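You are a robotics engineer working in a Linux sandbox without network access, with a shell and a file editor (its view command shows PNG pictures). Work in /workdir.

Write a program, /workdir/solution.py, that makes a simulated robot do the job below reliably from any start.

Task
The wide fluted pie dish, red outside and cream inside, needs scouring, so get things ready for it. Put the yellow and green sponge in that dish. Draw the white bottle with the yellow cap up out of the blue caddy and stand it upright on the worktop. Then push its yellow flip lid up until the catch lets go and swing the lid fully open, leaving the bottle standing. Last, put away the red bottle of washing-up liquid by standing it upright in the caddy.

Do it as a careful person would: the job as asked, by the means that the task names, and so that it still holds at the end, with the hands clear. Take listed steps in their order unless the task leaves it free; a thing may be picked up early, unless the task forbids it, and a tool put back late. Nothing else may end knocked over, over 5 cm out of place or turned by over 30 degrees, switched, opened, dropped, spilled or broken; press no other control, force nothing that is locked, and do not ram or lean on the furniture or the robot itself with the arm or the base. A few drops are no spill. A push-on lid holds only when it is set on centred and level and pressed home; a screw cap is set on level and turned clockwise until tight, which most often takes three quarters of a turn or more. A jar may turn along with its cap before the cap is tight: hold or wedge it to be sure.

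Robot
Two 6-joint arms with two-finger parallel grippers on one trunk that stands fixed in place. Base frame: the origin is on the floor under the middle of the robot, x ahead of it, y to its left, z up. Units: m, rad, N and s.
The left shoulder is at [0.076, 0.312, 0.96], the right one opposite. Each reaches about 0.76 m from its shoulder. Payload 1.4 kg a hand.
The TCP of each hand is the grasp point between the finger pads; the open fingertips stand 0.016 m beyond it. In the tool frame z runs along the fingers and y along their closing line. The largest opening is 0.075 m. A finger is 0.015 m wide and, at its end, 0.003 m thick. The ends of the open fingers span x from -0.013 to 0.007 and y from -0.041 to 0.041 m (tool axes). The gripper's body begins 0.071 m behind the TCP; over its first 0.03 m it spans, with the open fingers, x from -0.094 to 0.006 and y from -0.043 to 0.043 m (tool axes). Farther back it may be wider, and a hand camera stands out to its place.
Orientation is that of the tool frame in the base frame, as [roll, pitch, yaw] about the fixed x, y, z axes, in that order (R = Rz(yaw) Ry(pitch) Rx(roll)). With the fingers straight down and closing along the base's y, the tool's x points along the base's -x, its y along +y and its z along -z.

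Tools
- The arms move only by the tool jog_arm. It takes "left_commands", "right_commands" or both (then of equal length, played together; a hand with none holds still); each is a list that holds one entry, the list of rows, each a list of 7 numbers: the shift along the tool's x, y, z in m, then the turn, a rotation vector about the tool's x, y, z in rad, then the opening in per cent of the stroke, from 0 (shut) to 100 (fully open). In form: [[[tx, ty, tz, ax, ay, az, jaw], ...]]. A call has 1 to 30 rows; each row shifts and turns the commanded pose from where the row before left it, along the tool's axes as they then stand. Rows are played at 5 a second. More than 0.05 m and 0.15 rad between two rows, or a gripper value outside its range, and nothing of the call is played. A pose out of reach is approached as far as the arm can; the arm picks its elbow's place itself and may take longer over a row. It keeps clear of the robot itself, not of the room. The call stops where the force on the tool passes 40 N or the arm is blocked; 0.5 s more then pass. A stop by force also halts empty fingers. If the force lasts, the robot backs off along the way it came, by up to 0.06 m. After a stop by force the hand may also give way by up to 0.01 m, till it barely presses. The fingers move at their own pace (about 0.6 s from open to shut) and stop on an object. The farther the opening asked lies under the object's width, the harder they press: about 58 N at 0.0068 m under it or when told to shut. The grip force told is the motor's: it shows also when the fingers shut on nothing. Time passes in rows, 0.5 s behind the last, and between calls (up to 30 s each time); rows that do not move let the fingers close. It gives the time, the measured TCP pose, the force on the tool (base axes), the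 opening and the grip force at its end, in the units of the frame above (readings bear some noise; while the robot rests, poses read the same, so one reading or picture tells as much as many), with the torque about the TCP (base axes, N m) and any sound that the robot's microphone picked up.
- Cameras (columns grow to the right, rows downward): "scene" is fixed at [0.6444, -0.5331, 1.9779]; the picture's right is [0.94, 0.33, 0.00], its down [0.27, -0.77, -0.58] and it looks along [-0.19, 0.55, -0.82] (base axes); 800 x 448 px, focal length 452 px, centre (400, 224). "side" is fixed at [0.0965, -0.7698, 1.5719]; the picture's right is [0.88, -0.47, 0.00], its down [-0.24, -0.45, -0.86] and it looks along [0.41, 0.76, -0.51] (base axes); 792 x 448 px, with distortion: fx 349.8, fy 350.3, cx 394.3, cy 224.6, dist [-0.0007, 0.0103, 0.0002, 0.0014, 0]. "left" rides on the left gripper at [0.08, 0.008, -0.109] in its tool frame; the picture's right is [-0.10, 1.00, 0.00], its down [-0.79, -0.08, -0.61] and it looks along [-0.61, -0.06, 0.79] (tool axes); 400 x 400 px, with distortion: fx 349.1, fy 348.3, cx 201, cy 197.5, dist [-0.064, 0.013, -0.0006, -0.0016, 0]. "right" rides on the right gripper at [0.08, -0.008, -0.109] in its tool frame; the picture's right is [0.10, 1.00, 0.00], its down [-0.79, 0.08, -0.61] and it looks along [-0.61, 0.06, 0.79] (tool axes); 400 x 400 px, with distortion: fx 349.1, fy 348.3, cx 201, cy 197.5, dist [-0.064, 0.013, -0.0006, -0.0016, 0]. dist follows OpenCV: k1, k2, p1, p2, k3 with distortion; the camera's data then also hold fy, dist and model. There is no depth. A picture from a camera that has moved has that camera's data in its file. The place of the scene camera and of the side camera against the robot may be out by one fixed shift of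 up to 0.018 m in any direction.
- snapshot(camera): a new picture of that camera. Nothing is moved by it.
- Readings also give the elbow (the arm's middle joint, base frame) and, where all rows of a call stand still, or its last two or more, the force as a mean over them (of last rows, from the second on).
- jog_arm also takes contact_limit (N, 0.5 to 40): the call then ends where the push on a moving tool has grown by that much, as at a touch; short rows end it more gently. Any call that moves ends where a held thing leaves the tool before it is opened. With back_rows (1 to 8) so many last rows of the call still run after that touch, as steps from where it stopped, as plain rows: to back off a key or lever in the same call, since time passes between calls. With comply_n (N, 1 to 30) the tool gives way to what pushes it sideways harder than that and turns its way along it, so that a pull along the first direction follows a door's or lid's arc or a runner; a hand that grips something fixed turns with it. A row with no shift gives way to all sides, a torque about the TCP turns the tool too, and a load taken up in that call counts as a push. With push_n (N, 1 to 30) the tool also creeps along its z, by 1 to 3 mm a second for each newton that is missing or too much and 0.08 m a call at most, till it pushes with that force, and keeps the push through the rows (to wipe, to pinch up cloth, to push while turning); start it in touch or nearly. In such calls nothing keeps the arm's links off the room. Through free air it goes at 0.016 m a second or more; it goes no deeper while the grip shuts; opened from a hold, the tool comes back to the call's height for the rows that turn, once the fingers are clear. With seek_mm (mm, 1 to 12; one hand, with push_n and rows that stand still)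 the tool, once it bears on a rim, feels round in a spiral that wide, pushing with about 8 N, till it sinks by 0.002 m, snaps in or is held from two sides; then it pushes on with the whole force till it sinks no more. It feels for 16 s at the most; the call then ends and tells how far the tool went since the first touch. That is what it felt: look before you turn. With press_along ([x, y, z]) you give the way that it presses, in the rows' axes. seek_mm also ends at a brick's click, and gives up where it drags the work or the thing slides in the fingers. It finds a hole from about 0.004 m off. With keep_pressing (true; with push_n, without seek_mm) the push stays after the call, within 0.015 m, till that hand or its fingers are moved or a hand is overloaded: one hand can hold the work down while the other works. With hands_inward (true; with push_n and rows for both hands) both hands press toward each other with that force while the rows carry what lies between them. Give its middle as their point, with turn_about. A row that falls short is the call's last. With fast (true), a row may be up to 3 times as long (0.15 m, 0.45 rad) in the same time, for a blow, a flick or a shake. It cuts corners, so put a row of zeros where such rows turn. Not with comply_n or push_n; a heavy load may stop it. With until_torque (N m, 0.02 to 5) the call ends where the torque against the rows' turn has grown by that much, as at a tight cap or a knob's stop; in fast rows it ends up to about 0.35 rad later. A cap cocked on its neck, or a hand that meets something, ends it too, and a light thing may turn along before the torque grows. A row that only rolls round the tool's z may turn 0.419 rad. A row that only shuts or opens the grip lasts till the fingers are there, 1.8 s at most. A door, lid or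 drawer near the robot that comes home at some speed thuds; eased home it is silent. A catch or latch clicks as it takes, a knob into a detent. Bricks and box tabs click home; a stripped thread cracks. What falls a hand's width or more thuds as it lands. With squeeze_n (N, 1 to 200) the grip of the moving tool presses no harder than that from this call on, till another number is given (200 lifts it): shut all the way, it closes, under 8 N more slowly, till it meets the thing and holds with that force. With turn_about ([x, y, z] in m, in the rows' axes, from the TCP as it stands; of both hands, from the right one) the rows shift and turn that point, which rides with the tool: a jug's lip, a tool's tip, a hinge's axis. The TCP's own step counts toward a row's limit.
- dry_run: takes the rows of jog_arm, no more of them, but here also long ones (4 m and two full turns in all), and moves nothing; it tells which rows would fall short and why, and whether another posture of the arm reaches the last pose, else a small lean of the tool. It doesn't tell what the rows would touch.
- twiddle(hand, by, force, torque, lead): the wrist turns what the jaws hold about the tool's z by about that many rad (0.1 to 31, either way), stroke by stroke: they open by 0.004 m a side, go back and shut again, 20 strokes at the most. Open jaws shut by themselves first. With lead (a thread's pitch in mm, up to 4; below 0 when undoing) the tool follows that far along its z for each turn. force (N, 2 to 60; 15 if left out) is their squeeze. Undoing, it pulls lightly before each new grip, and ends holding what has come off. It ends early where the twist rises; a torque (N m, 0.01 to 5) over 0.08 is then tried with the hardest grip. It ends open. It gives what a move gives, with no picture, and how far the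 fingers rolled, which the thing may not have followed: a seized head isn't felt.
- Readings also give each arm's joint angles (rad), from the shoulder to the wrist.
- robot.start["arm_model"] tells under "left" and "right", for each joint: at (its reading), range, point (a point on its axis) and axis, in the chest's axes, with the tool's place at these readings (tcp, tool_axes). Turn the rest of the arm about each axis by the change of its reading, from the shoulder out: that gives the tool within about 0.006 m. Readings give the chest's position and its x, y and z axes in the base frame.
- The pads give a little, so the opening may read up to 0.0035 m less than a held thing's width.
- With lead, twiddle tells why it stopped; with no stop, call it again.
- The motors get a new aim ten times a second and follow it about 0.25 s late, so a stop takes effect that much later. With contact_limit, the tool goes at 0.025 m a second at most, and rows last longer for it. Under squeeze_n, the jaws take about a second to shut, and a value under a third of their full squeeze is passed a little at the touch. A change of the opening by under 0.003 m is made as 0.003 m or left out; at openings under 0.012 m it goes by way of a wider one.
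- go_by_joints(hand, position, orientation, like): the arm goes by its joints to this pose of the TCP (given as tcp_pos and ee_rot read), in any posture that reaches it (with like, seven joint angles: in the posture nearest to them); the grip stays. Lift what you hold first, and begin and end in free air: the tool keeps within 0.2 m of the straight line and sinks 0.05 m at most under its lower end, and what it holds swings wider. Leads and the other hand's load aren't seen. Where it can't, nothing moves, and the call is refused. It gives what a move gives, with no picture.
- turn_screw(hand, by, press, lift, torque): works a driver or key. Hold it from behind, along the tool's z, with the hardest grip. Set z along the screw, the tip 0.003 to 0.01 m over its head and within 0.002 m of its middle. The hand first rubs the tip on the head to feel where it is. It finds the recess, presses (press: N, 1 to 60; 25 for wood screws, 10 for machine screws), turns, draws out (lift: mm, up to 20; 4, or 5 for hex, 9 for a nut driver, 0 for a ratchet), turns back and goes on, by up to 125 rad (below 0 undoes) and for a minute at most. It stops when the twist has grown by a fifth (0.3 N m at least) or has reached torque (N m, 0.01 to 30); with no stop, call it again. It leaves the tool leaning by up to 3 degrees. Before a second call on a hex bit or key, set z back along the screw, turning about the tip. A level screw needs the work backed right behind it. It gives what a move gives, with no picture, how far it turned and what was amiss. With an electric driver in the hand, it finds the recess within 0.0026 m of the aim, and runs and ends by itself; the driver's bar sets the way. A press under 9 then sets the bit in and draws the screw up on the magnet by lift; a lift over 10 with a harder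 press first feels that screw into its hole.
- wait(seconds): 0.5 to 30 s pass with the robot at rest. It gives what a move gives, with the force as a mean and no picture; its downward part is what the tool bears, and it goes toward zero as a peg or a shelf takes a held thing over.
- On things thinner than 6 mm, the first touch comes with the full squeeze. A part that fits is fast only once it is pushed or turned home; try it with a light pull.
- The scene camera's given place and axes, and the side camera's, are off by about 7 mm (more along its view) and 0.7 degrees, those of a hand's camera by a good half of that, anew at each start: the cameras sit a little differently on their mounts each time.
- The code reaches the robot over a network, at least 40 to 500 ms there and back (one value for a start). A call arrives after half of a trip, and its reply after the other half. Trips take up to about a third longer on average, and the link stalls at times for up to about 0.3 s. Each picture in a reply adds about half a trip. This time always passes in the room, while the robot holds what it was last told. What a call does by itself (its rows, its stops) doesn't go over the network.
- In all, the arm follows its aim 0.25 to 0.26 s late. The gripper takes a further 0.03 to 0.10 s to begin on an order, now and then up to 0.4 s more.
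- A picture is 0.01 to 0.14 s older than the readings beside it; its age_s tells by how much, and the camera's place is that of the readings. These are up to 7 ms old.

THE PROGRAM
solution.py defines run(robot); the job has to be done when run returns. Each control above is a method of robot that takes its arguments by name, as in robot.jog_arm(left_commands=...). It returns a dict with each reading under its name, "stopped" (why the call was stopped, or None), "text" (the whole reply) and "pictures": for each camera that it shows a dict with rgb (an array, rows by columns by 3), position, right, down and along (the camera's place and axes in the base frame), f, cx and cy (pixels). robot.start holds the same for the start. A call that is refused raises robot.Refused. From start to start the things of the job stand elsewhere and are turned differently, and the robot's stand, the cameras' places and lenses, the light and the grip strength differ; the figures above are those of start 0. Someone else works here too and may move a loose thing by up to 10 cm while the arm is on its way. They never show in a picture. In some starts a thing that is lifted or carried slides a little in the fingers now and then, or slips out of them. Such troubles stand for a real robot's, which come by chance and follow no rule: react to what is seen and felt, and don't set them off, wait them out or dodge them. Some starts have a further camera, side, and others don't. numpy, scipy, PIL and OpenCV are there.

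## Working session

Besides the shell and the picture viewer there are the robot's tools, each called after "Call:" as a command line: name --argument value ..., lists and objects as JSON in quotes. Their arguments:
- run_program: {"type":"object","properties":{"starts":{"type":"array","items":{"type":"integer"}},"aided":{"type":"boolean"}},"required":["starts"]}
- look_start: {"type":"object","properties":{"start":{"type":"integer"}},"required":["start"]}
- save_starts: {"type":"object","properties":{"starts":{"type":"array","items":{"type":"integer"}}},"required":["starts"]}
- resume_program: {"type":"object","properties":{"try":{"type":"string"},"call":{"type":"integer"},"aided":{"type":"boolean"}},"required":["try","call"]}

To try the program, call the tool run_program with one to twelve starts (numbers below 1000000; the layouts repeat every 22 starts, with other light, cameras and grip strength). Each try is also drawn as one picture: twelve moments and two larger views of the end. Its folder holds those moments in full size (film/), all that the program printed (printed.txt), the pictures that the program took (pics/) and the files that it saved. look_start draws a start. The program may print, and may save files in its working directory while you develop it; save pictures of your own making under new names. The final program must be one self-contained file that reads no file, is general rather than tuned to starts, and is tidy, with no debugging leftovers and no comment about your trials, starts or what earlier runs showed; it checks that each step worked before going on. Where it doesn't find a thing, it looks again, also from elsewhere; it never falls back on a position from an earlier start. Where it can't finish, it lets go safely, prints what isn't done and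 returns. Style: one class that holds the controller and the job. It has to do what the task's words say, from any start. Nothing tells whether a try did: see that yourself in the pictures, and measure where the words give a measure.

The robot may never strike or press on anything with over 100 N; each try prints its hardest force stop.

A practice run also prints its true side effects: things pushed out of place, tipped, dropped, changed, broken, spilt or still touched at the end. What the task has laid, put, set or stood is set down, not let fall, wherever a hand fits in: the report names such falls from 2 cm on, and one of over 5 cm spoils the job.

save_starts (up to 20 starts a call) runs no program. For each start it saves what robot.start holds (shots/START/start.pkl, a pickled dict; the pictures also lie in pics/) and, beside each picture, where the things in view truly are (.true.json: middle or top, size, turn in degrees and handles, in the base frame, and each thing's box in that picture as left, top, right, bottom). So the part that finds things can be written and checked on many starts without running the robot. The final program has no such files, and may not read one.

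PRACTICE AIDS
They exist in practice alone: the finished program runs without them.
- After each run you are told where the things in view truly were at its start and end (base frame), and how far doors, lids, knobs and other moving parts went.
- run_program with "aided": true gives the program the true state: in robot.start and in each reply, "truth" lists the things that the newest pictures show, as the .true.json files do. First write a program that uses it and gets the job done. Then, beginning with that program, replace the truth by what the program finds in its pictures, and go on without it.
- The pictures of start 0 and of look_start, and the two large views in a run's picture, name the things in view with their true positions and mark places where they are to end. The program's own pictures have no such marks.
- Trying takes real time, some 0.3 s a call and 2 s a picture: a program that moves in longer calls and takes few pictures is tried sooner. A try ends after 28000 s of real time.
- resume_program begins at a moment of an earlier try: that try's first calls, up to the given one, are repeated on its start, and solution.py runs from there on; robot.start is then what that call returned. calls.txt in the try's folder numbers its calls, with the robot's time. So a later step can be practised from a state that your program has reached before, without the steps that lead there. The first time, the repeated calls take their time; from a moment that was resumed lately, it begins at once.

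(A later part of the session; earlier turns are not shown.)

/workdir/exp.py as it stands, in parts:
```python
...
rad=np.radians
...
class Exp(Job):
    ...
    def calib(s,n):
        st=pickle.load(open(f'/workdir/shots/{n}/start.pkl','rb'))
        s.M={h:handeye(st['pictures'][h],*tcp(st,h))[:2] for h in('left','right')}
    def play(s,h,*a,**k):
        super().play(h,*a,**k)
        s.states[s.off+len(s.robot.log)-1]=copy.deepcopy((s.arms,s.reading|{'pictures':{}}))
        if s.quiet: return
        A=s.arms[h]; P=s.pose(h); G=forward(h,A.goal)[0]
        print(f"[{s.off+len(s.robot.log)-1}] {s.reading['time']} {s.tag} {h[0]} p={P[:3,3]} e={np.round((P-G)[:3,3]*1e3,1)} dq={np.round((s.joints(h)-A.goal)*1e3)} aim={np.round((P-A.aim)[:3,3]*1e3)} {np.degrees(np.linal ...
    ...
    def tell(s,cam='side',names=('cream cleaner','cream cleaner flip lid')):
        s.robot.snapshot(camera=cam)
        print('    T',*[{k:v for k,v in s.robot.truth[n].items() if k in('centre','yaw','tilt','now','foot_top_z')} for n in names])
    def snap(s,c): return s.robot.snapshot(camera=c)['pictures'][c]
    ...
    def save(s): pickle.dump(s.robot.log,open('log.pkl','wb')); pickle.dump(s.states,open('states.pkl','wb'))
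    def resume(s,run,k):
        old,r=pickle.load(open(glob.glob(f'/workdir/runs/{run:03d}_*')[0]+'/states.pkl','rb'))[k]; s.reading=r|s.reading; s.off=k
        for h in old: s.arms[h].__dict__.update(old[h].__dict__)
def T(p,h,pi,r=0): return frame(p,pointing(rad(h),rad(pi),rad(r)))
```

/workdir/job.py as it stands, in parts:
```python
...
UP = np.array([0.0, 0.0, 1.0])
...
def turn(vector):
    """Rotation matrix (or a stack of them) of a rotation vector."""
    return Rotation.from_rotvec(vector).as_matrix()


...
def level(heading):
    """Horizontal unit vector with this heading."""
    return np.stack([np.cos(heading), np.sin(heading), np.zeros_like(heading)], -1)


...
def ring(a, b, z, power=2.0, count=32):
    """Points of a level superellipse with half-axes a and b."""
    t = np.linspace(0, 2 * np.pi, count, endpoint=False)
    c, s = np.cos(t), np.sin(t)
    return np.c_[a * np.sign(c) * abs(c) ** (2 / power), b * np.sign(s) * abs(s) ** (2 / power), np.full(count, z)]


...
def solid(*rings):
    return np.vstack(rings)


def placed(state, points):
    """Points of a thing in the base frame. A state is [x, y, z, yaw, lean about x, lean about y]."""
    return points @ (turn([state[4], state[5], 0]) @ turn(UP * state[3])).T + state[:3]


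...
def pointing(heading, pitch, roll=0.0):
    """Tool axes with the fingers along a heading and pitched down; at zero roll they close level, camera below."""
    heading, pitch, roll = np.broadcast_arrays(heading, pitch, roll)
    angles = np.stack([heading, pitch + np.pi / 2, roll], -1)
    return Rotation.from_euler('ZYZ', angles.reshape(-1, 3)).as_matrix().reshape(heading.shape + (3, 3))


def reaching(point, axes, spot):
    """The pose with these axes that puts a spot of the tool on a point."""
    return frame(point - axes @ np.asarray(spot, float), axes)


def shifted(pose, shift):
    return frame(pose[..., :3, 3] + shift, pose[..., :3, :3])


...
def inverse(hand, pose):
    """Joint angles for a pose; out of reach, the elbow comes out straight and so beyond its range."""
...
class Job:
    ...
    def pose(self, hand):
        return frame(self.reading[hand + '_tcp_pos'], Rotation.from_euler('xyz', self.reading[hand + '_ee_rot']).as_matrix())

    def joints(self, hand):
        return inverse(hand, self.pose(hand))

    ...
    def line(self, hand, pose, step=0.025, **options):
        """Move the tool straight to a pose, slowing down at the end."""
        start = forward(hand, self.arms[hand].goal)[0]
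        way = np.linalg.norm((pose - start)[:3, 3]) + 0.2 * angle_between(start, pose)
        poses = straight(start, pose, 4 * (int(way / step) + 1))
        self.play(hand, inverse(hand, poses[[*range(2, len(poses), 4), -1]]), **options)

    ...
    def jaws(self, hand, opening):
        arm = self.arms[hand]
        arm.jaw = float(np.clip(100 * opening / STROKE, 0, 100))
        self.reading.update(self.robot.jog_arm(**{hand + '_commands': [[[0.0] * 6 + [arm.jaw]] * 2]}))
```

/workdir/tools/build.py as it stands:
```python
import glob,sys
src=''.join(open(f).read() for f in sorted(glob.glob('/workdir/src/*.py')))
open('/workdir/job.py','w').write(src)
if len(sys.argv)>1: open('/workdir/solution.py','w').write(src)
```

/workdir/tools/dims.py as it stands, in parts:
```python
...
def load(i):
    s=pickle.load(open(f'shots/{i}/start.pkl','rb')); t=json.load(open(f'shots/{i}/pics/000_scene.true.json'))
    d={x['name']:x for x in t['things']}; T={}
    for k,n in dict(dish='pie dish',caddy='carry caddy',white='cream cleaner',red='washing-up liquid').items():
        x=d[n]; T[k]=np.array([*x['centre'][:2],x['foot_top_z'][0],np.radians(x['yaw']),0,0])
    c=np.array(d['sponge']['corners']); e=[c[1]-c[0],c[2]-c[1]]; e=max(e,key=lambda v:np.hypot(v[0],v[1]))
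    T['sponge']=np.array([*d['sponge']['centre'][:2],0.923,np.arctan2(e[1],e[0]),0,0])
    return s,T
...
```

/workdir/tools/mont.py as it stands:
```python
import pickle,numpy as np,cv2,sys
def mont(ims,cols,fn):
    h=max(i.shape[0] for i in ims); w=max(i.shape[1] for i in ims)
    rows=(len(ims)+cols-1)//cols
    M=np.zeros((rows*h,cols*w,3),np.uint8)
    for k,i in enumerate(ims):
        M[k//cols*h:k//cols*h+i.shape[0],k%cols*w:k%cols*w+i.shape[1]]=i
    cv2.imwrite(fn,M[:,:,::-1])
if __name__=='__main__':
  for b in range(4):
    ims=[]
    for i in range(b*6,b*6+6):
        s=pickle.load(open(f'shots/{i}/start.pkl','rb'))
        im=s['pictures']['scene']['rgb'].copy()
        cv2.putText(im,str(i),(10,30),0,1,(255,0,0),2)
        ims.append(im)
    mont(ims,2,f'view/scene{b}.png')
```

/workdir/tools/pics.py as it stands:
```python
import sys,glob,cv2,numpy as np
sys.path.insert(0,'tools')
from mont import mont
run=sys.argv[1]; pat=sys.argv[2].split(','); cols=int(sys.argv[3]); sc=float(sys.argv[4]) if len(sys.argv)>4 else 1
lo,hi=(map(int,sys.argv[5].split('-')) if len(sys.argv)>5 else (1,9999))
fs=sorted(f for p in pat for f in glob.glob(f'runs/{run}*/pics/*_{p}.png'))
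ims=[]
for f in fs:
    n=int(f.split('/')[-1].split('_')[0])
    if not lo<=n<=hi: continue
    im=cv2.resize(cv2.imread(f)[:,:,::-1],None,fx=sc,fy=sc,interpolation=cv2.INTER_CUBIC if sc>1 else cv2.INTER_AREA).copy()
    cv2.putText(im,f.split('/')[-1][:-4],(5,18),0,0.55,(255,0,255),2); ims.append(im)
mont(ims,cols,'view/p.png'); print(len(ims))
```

View /workdir/view/p.png

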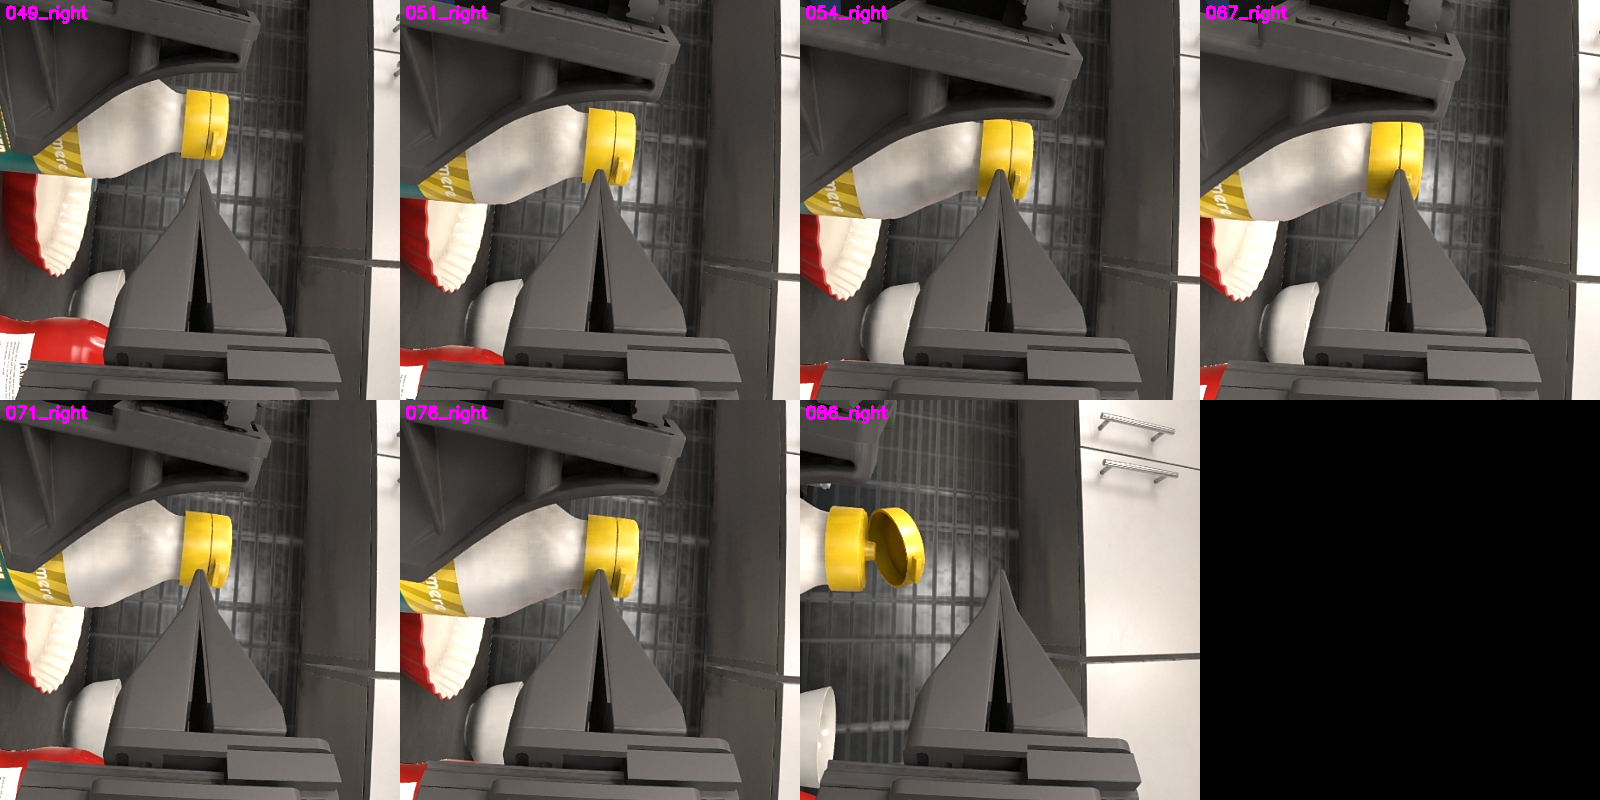

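```bash
cd /workdir
python3 - <<'E'
import pickle
L=pickle.load(open('/workdir/runs/012_start7/log.pkl','rb'))
print([k for k in L[33] if not k.startswith(('left','right'))], L[33]['text'][-300:])
s=open('/workdir/src/b_shapes.py').read()
s+='''HINGE = np.array([0.0, 0.02, 0.207])


def on_lid(angle, points):
    """Where points of the shut flip lid come to lie when it is open by this angle."""
    return (points - HINGE) @ turn([-angle, 0, 0]).T + HINGE


def flip_cap(angle):
    lid = solid(ring(0.0195, 0.0195, 0.2055), ring(0.0195, 0.0195, 0.2135), ring(0.018, 0.018, 0.2148))
    return [('yellow', solid(ring(0.0195, 0.0195, 0.191), ring(0.0195, 0.0195, 0.205))), ('yellow', on_lid(angle, lid))]


'''
open('/workdir/src/b_shapes.py','w').write(s)
E
python3 tools/build.py; cat > solution.py <<'E'
import sys; sys.path.insert(0,'/workdir')
from exp import *
def run(robot):
    d=Exp(robot); d.calib(7); L='left'; R='right'; d.resume(12,67); a=d.arms[R]
    f=level(rad(44)); w=np.array([0.4133,-0.0671,0.9185,rad(-46),0,0]); A=pointing(rad(44),rad(0),rad(90))
    def G(s,h,A=A): return reaching(placed(w,UP*h)+s*f,A,a.spot)
    def arc(t,r,p): return reaching(placed(w,on_lid(rad(t),HINGE+[0,-r,0.003])),pointing(rad(44),rad(p),rad(90)),a.spot)
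    try:
        a.goal=d.joints(R)
        d.line(R,G(-0.05,0.24)); d.line(R,G(-0.05,0.21)); d.snap(R); d.tell()
        d.line(R,arc(8,0.045,10),step=0.01); d.line(R,arc(10,0.033,10),step=0.01); d.snap(R); d.tell()
        for ts in((20,30,40,50,60),(70,80,90,100,110),(120,130,140),(150,),(160,),(170,)):
            d.play(R,[inverse(R,arc(t,np.interp(t,[10,60],[0.033,0.027]),np.interp(t,[10,120],[10,25]))) for t in ts],force=0*UP); d.tell()
        d.snap(R); P=d.pose(R)
        d.line(R,shifted(P,-0.03*f+0.03*UP),step=0.01); d.tell(); d.line(R,G(-0.05,0.225)); d.snap(R); d.tell()
        d.jaws(L,0.075); d.line(L,shifted(d.pose(L),-0.08*level(rad(-46)))); d.snap(L); d.tell(); d.snap('scene')
    finally:
        d.save()
E
```

```text
['stopped', 'text', 'time', 'chest position', 'chest axes', 'truth', 'pictures'] ht_grasp_force: 41.9
right_joint angles: [0.264, -0.363, 0.0, 2.457, -0.744, 1.068, 1.597]
right_elbow: [-0.0109, -0.3189, 1.207]
right joints allow a turn about the tool's z of: [0.349, -3.491]
chest position: [0.0001, -0.0001, 0.9601]
chest axes: [[1.0, 0.0, 0.0], [0.0, 1.0, 0.0], [0.0, 0.0, 1.0]]
```

Call:
resume_program --try "012_start7" --call 67 --aided true

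```text
start 7: the program ran to its end; ended at 122 s after 31 calls; force stops 0; side effects: none; picture: runs/013_start7/film.png
truly, at the start (base frame, m): sponge middle [0.408, 0.067, 0.939]; pie dish middle [0.705, -0.071, 0.945], turned 6.0 degrees; cream cleaner middle [0.541, 0.201, 1.03], turned -90.0 degrees; main worktop top [0.74, -0.06, 0.923], turned -90.0 degrees; cream cleaner flip lid middle [0.541, 0.201, 1.137], turned to -0.0 degrees (shut 0.0, open 150.0); washing-up liquid middle [0.512, -0.247, 1.035], turned 93.0 degrees; carry caddy middle [0.6, 0.291, 1.028], turned -90.0 degrees; grey-blue bowl middle [0.55, -0.499, 0.965], turned -90.0 degrees; cutlery drawer middle [0.575, 0.499, 0.718], slid to 0.0 (shut 0.0, open 0.42)
truly, at the end (base frame, m): sponge middle [0.408, 0.067, 0.939]; pie dish middle [0.705, -0.071, 0.945], turned 6.0 degrees; cream cleaner middle [0.41, -0.066, 1.026], turned -46.0 degrees; main worktop top [0.74, -0.06, 0.923], turned -90.0 degrees; cream cleaner flip lid middle [0.438, -0.039, 1.137], turned to 150.0 degrees (shut 0.0, open 150.0); washing-up liquid middle [0.512, -0.247, 1.035], turned 93.0 degrees; carry caddy middle [0.6, 0.291, 1.028], turned -90.0 degrees
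truly, parts that move: cream cleaner flip lid turns from 0 (shut) to 150 (open) degrees: -0 at the start, -0 to 150 on the way, 150 at the end; cutlery drawer slides from 0 (shut) to 420 (open) mm: 0 at the start, 0 to 0 on the way, 0 at the end
': [0.923, 1.128]} {'centre': [0.42, -0.056, 1.15], 'now': 65.0}
[78] 105.9  r p=[ 0.4237 -0.0535  1.157 ] e=[-1.1  0.4  0.7] dq=[ 3. -2. -4.  8. -3.  0.] aim=[-2. -1. -1.] 0.2 f=[ 5.  6. 11. 10.  6.  2.] felt=0.3 gap=0.0
    T {'centre': [0.41, -0.066, 1.026], 'yaw': -46.0, 'tilt': 0, 'foot_top_z': [0.923, 1.128]} {'centre': [0.432, -0.044, 1.147], 'now': 114.1}
[80] 107.7  r p=[ 0.4316 -0.0464  1.1483] e=[-0.9  0.1  1. ] dq=[ 1. -4.  2. -2. -0. -1.] aim=[-2. -2.  5.] 0.6 f=[ 5.  6. 11. 10.  6.  2.] felt=-0.1 gap=0.0
    T {'centre': [0.41, -0.066, 1.026], 'yaw': -46.0, 'tilt': 0, 'foot_top_z': [0.923, 1.128]} {'centre': [0.438, -0.039, 1.138], 'now': 146.6}
[82] 109.0  r p=[ 0.4329 -0.0455  1.1472] e=[-1.2 -0.6  4. ] dq=[-2. -7. -1. -2.  5. -1.] aim=[-2. -3.  8.] 1.0 f=[ 5.  6. 11. 10.  6.  2.] felt=-0.1 gap=0.0
    T {'centre': [0.41, -0.066, 1.026], 'yaw': -46.0, 'tilt': 0, 'foot_top_z': [0.923, 1.129]} {'centre': [0.438, -0.038, 1.136], 'now': 150.0}
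[84] 110.4  r p=[ 0.4343 -0.0438  1.1468] e=[-0.9  0.1  8.1] dq=[ -1.  -9.  -5. -10.   7.  -1.] aim=[-2. -2. 12.] 1.8 f=[ 5.  6. 11. 10.  6.  2.] felt=-0.5 gap=0.0
    T {'centre': [0.411, -0.065, 1.026], 'yaw': -46.0, 'tilt': 1, 'foot_top_z': [0.923, 1.129]} {'centre': [0.44, -0.037, 1.136], 'now': 150.0}
[86] 111.8  r p=[ 0.4354 -0.0427  1.1461] e=[-0.3  0.7 12.1] dq=[ -1. -12.  -6. -21.   8.   2.] aim=[-1. -1. 16.] 2.6 f=[ 5.  6. 11. 10.  6.  2.] felt=-1.0 gap=0.0
    T {'centre': [0.411, -0.065, 1.026], 'yaw': -45.0, 'tilt': 1, 'foot_top_z': [0.923, 1.129]} {'centre': [0.441, -0.036, 1.136], 'now': 150.0}
[89] 114.6  r p=[ 0.4143 -0.0631  1.1747] e=[ 0.5  0.4 -1.4] dq=[  0.   8. -10.  15.   2.  -1.] aim=[ 2.  2. -8.] 1.1 f=[ 5.  8. 10.  8.  6.  2.] felt=0.3 gap=0.0
    T {'centre': [0.41, -0.066, 1.026], 'yaw': -46.0, 'tilt': 0, 'foot_top_z': [0.923, 1.129]} {'centre': [0.439, -0.038, 1.136], 'now': 150.0}
[91] 117.4  r p=[ 0.3627 -0.1125  1.1435] e=[-2.1 -0.6 -0. ] dq=[ -1. -10.   6.   2.   1.  -6.] aim=[-0.  1. -2.] 0.5 f=[5. 6. 8. 8. 5. 3.] felt=0.0 gap=0.0
    T {'centre': [0.41, -0.066, 1.026], 'yaw': -46.0, 'tilt': 0, 'foot_top_z': [0.923, 1.129]} {'centre': [0.439, -0.038, 1.136], 'now': 150.0}
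[95] 121.1  l p=[0.3632 0.0013 1.0281] e=[0.7 1.4 1.7] dq=[  5.  -4.   5. -10.  -4.   4.] aim=[ 2. -3.  3.] 0.8 f=[ 5. 11.  9. 13.  5.  3.] felt=-0.1 gap=0.0748
    T {'centre': [0.41, -0.066, 1.026], 'yaw': -46.0, 'tilt': 0, 'foot_top_z': [0.923, 1.128]} {'centre': [0.438, -0.039, 1.137], 'now': 150.0}
```

```bash
cd /workdir; cut -c1-130 runs/013*/printed.txt | head -12; python3 tools/pics.py 013 left,right 5 0.8
```

```text
[68] 95.2  r p=[ 0.3636 -0.1108  1.1593] e=[-1.2  1.1  0.8] dq=[ 3. -1.  1. -4.  2. -2.] aim=[ 0.  2. -5.] 0.4 f=[ 4.  5. 10.  8. 
[69] 96.7  r p=[ 0.3655 -0.1125  1.1284] e=[ 0.7 -0.6 -0.1] dq=[ 1. -2.  1.  1. -8. -0.] aim=[-2.  2.  3.] 0.4 f=[5. 6. 9. 8. 4. 1
    T {'centre': [0.41, -0.066, 1.026], 'yaw': -46.0, 'tilt': 0, 'foot_top_z': [0.923, 1.128]} {'centre': [0.413, -0.063, 1.143], 
[72] 99.8  r p=[ 0.3828 -0.0938  1.1369] e=[-0.8 -0.1 -0.6] dq=[ -2.  -1.   9. -13.   6.   6.] aim=[-2. -1. -3.] 0.4 f=[ 5.  6. 11
[73] 101.3  r p=[ 0.3919 -0.0856  1.1375] e=[-0.4 -0.3  0.5] dq=[-2. -1. -1.  0.  6. -1.] aim=[-3. -2. -6.] 0.8 f=[ 5.  6. 11. 10.
    T {'centre': [0.41, -0.066, 1.026], 'yaw': -46.0, 'tilt': 0, 'foot_top_z': [0.923, 1.128]} {'centre': [0.413, -0.063, 1.143], 
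[76] 103.7  r p=[ 0.4069 -0.0697  1.1546] e=[-0.9  0.6 -0.4] dq=[ 0. -0.  2. -2.  6.  2.] aim=[-2. -1. -2.] 0.5 f=[ 5.  6. 11. 10.
    T {'centre': [0.41, -0.066, 1.026], 'yaw': -46.0, 'tilt': 0, 'foot_top_z': [0.923, 1.128]} {'centre': [0.42, -0.056, 1.15], 'n
[78] 105.9  r p=[ 0.4237 -0.0535  1.157 ] e=[-1.1  0.4  0.7] dq=[ 3. -2. -4.  8. -3.  0.] aim=[-2. -1. -1.] 0.2 f=[ 5.  6. 11. 10.
    T {'centre': [0.41, -0.066, 1.026], 'yaw': -46.0, 'tilt': 0, 'foot_top_z': [0.923, 1.128]} {'centre': [0.432, -0.044, 1.147], 
[80] 107.7  r p=[ 0.4316 -0.0464  1.1483] e=[-0.9  0.1  1. ] dq=[ 1. -4.  2. -2. -0. -1.] aim=[-2. -2.  5.] 0.6 f=[ 5.  6. 11. 10.
    T {'centre': [0.41, -0.066, 1.026], 'yaw': -46.0, 'tilt': 0, 'foot_top_z': [0.923, 1.128]} {'centre': [0.438, -0.039, 1.138], 
5
```

View /workdir/view/p.png

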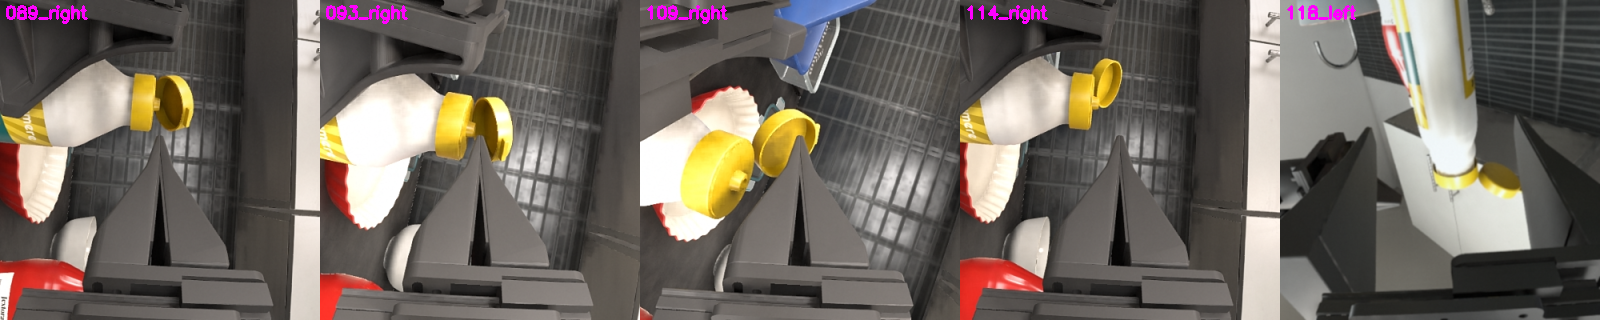

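```bash
cd /workdir
cat > solution.py <<'E'
import sys; sys.path.insert(0,'/workdir')
from exp import *
def run(robot):
    d=Exp(robot); d.calib(7); L='left'; R='right'; d.resume(10,14); a=d.arms[L]; a.model[12]=6.8; a.doubt[12,12]=1
    try:
        for P in(T([0.45,-0.1,1.2],-40,8),T([0.47,-0.12,1.17],-45,2),T([0.52,-0.14,1.18],-44,0),T([0.555,-0.15,1.18],-42,-3),T([0.57,-0.165,1.18],-42,-3)):
            print(inverse(L,P)); d.line(L,P,rest=10); print('  w',a.model[12],inverse(L,a.aim))
            if d.reading['stopped']: return
        d.line(L,T([0.47,-0.1,1.14],-40,8)); P=T([0.47,-0.1,1.115],-40,8); d.line(L,P,step=0.006,force=a.force)
        for F in(0,3,5,6.5,8,9.5,11,13):
            d.tag=f'F{F}'; d.play(L,[inverse(L,P)]*3,force=F*UP,rest=8)
            if d.reading['stopped']: return
    finally:
        d.save()
E
```

```text
(no output)
```

Call:
resume_program --try "010_start7" --call 14 --aided true

```text
start 7: the program ran to its end; ended at 67 s after 11 calls; force stops 0; side effects: cream cleaner lid is still touched; picture: runs/014_start7/film.png
truly, at the start (base frame, m): sponge middle [0.408, 0.067, 0.939]; pie dish middle [0.705, -0.071, 0.945], turned 6.0 degrees; cream cleaner middle [0.541, 0.201, 1.03], turned -90.0 degrees; main worktop top [0.74, -0.06, 0.923], turned -90.0 degrees; cream cleaner flip lid middle [0.541, 0.201, 1.137], turned to -0.0 degrees (shut 0.0, open 150.0); washing-up liquid middle [0.512, -0.247, 1.035], turned 93.0 degrees; carry caddy middle [0.6, 0.291, 1.028], turned -90.0 degrees; grey-blue bowl middle [0.55, -0.499, 0.965], turned -90.0 degrees; cutlery drawer middle [0.575, 0.499, 0.718], slid to 0.0 (shut 0.0, open 0.42)
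truly, at the end (base frame, m): sponge middle [0.408, 0.067, 0.939]; pie dish middle [0.705, -0.071, 0.945], turned 6.0 degrees; cream cleaner middle [0.447, -0.097, 1.028], turned -76.0 degrees; main worktop top [0.74, -0.06, 0.923], turned -90.0 degrees; cream cleaner flip lid middle [0.459, -0.103, 1.135], turned to -0.0 degrees (shut 0.0, open 150.0); washing-up liquid middle [0.512, -0.247, 1.035], turned 93.0 degrees; carry caddy middle [0.6, 0.291, 1.028], turned -90.0 degrees; grey-blue bowl middle [0.55, -0.499, 0.965], turned -90.0 degrees
truly, parts that move: cream cleaner flip lid turns from 0 (shut) to 150 (open) degrees: -0 at the start, -0 to 0.7 on the way, -0 at the end; cutlery drawer slides from 0 (shut) to 420 (open) mm: 0 at the start, 0 to 0 on the way, 0 at the end; front lid clip turns from 0 (shut) to 90 (open) degrees: 0 at the start, 0 to 0 on the way, 0 at the end
8374  0.2426  1.3249  0.1443  0.1379 -0.0195]
[15] 37.2  l p=[ 0.4512 -0.0991  1.1961] e=[ 1.2  0.9 -3.9] dq=[ 2.  1.  8. -2.  2.  7.] aim=[  0.  -4. -81.] 13.8 f=[ 7. 13. 17.  7.  9.  1.] felt=6.8 gap=0.0418
  w 6.789196946484967 [-0.8294  0.2109  1.2725 -0.0051  0.132  -0.0135]
[-0.8021  0.2943  1.4782 -0.1668  0.0167 -0.0006]
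[16] 40.7  l p=[ 0.4703 -0.1196  1.165 ] e=[ 0.3  0.4 -5. ] dq=[ 1.  2.  6.  4. -1. -2.] aim=[  2.  -5. -82.] 14.4 f=[ 7. 13. 15. 10.  9.  2.] felt=6.9 gap=0.0418
  w 6.90368606313703 [-0.7954  0.2583  1.4512 -0.3437  0.0069 -0.0011]
[-0.7615  0.4992  1.1837 -0.1121 -0.0064  0.    ]
[17] 44.2  l p=[ 0.5194 -0.138   1.1868] e=[-0.6  2.   6.8] dq=[ 2. -9. -1. -4. -2.  1.] aim=[  6.  -8. -90.] 14.7 f=[ 6. 15. 14. 11.  9.  1.] felt=6.8 gap=0.0418
  w 6.843745314676223 [-0.7555  0.4573  1.122  -0.2785 -0.0158  0.0004]
[-0.7394  0.6413  1.0112 -0.134   0.0064  0.0003]
[18] 47.5  l p=[ 0.5559 -0.1479  1.1839] e=[0.9 2.1 3.9] dq=[ -0.  -5.   5. -12.  13.   1.] aim=[  9. -12. -99.] 16.1 f=[ 6. 15. 15.  8.  3.  1.] felt=6.5 gap=0.0418
  w 6.731427157107643 [-0.7344  0.6003  0.9494 -0.3242  0.0153  0.0004]
[-0.7413  0.7691  0.7948 -0.0455  0.0082  0.0004]
[19] 50.6  l p=[ 0.5701 -0.1631  1.1861] e=[0.1 1.9 6.1] dq=[  2.  -9.   7. -16.  -0.   1.] aim=[ 11. -10. -92.] 14.5 f=[ 6. 16. 16. 12.  3.  1.] felt=6.4 gap=0.0418
  w 6.658187449897117 [-0.7362  0.7287  0.7312 -0.2119 -0.0006 -0.    ]
[20] 53.1  l p=[ 0.4688 -0.1027  1.1362] e=[-1.2 -2.7 -3.8] dq=[-2.  6. -1.  4. -9. -2.] aim=[  5.  -3. -83.] 13.3 f=[ 5. 18. 17. 11.  6. -0.] felt=6.8 gap=0.0418
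[21] 55.2  l p=[ 0.4699 -0.1034  1.1178] e=[-0.1 -3.4  2.8] dq=[ -5.   6.  -7. -10.   3.  -1.] aim=[ -2.   2. -64.] 11.7 f=[ 5. 18. 17. 11.  6. -0.] felt=6.2 gap=0.0418
[22] 58.1 F0 l p=[ 0.4702 -0.0999  1.1153] e=[0.2 0.1 0.3] dq=[-1. -0.  3. -7.  4.  6.] aim=[ 3. -4. -0.] 0.9 f=[ 5. 18. 17. 11.  6. -0.] felt=-0.3 gap=0.0418
[23] 61.0 F3 l p=[ 0.4696 -0.0994  1.1145] e=[-0.4  0.6 -0.5] dq=[-1. -0. -7. 17.  4.  6.] aim=[ 3. -4. 18.] 4.2 f=[ 5. 18. 17. 11.  6. -0.] felt=-2.3 gap=0.0418
[24] 63.9 F5 l p=[ 0.4686 -0.0978  1.1131] e=[-1.4  2.2 -1.9] dq=[ 1. -8. 14. -2. -0.  5.] aim=[ 7. -8. 51.] 9.3 f=[ 5. 18. 17. 11.  6. -0.] felt=-5.1 gap=0.0418
  !!stopped stopped in row 11 (left hand): the arm was blocked; the commanded pose is now the measured one
[25] 67.2 F6.5 l p=[ 0.4728 -0.1011  1.1151] e=[ 0.  0. -0.] dq=[0. 0. 0. 0. 0. 0.] aim=[0. 0. 0.] 0.0 f=[ 5. 18. 17. 11.  6. -0.] felt=-0.3 gap=0.0418
```

```bash
cd /workdir; cut -c1-200 runs/014*/printed.txt | head -16
```

```text
[-0.8374  0.2426  1.3249  0.1443  0.1379 -0.0195]
[15] 37.2  l p=[ 0.4512 -0.0991  1.1961] e=[ 1.2  0.9 -3.9] dq=[ 2.  1.  8. -2.  2.  7.] aim=[  0.  -4. -81.] 13.8 f=[ 7. 13. 17.  7.  9.  1.] felt=6.8 gap=0.0418
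  w 6.789196946484967 [-0.8294  0.2109  1.2725 -0.0051  0.132  -0.0135]
[-0.8021  0.2943  1.4782 -0.1668  0.0167 -0.0006]
[16] 40.7  l p=[ 0.4703 -0.1196  1.165 ] e=[ 0.3  0.4 -5. ] dq=[ 1.  2.  6.  4. -1. -2.] aim=[  2.  -5. -82.] 14.4 f=[ 7. 13. 15. 10.  9.  2.] felt=6.9 gap=0.0418
  w 6.90368606313703 [-0.7954  0.2583  1.4512 -0.3437  0.0069 -0.0011]
[-0.7615  0.4992  1.1837 -0.1121 -0.0064  0.    ]
[17] 44.2  l p=[ 0.5194 -0.138   1.1868] e=[-0.6  2.   6.8] dq=[ 2. -9. -1. -4. -2.  1.] aim=[  6.  -8. -90.] 14.7 f=[ 6. 15. 14. 11.  9.  1.] felt=6.8 gap=0.0418
  w 6.843745314676223 [-0.7555  0.4573  1.122  -0.2785 -0.0158  0.0004]
[-0.7394  0.6413  1.0112 -0.134   0.0064  0.0003]
[18] 47.5  l p=[ 0.5559 -0.1479  1.1839] e=[0.9 2.1 3.9] dq=[ -0.  -5.   5. -12.  13.   1.] aim=[  9. -12. -99.] 16.1 f=[ 6. 15. 15.  8.  3.  1.] felt=6.5 gap=0.0418
  w 6.731427157107643 [-0.7344  0.6003  0.9494 -0.3242  0.0153  0.0004]
[-0.7413  0.7691  0.7948 -0.0455  0.0082  0.0004]
[19] 50.6  l p=[ 0.5701 -0.1631  1.1861] e=[0.1 1.9 6.1] dq=[  2.  -9.   7. -16.  -0.   1.] aim=[ 11. -10. -92.] 14.5 f=[ 6. 16. 16. 12.  3.  1.] felt=6.4 gap=0.0418
  w 6.658187449897117 [-0.7362  0.7287  0.7312 -0.2119 -0.0006 -0.    ]
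[20] 53.1  l p=[ 0.4688 -0.1027  1.1362] e=[-1.2 -2.7 -3.8] dq=[-2.  6. -1.  4. -9. -2.] aim=[  5.  -3. -83.] 13.3 f=[ 5. 18. 17. 11.  6. -0.] felt=6.8 gap=0.0418
```

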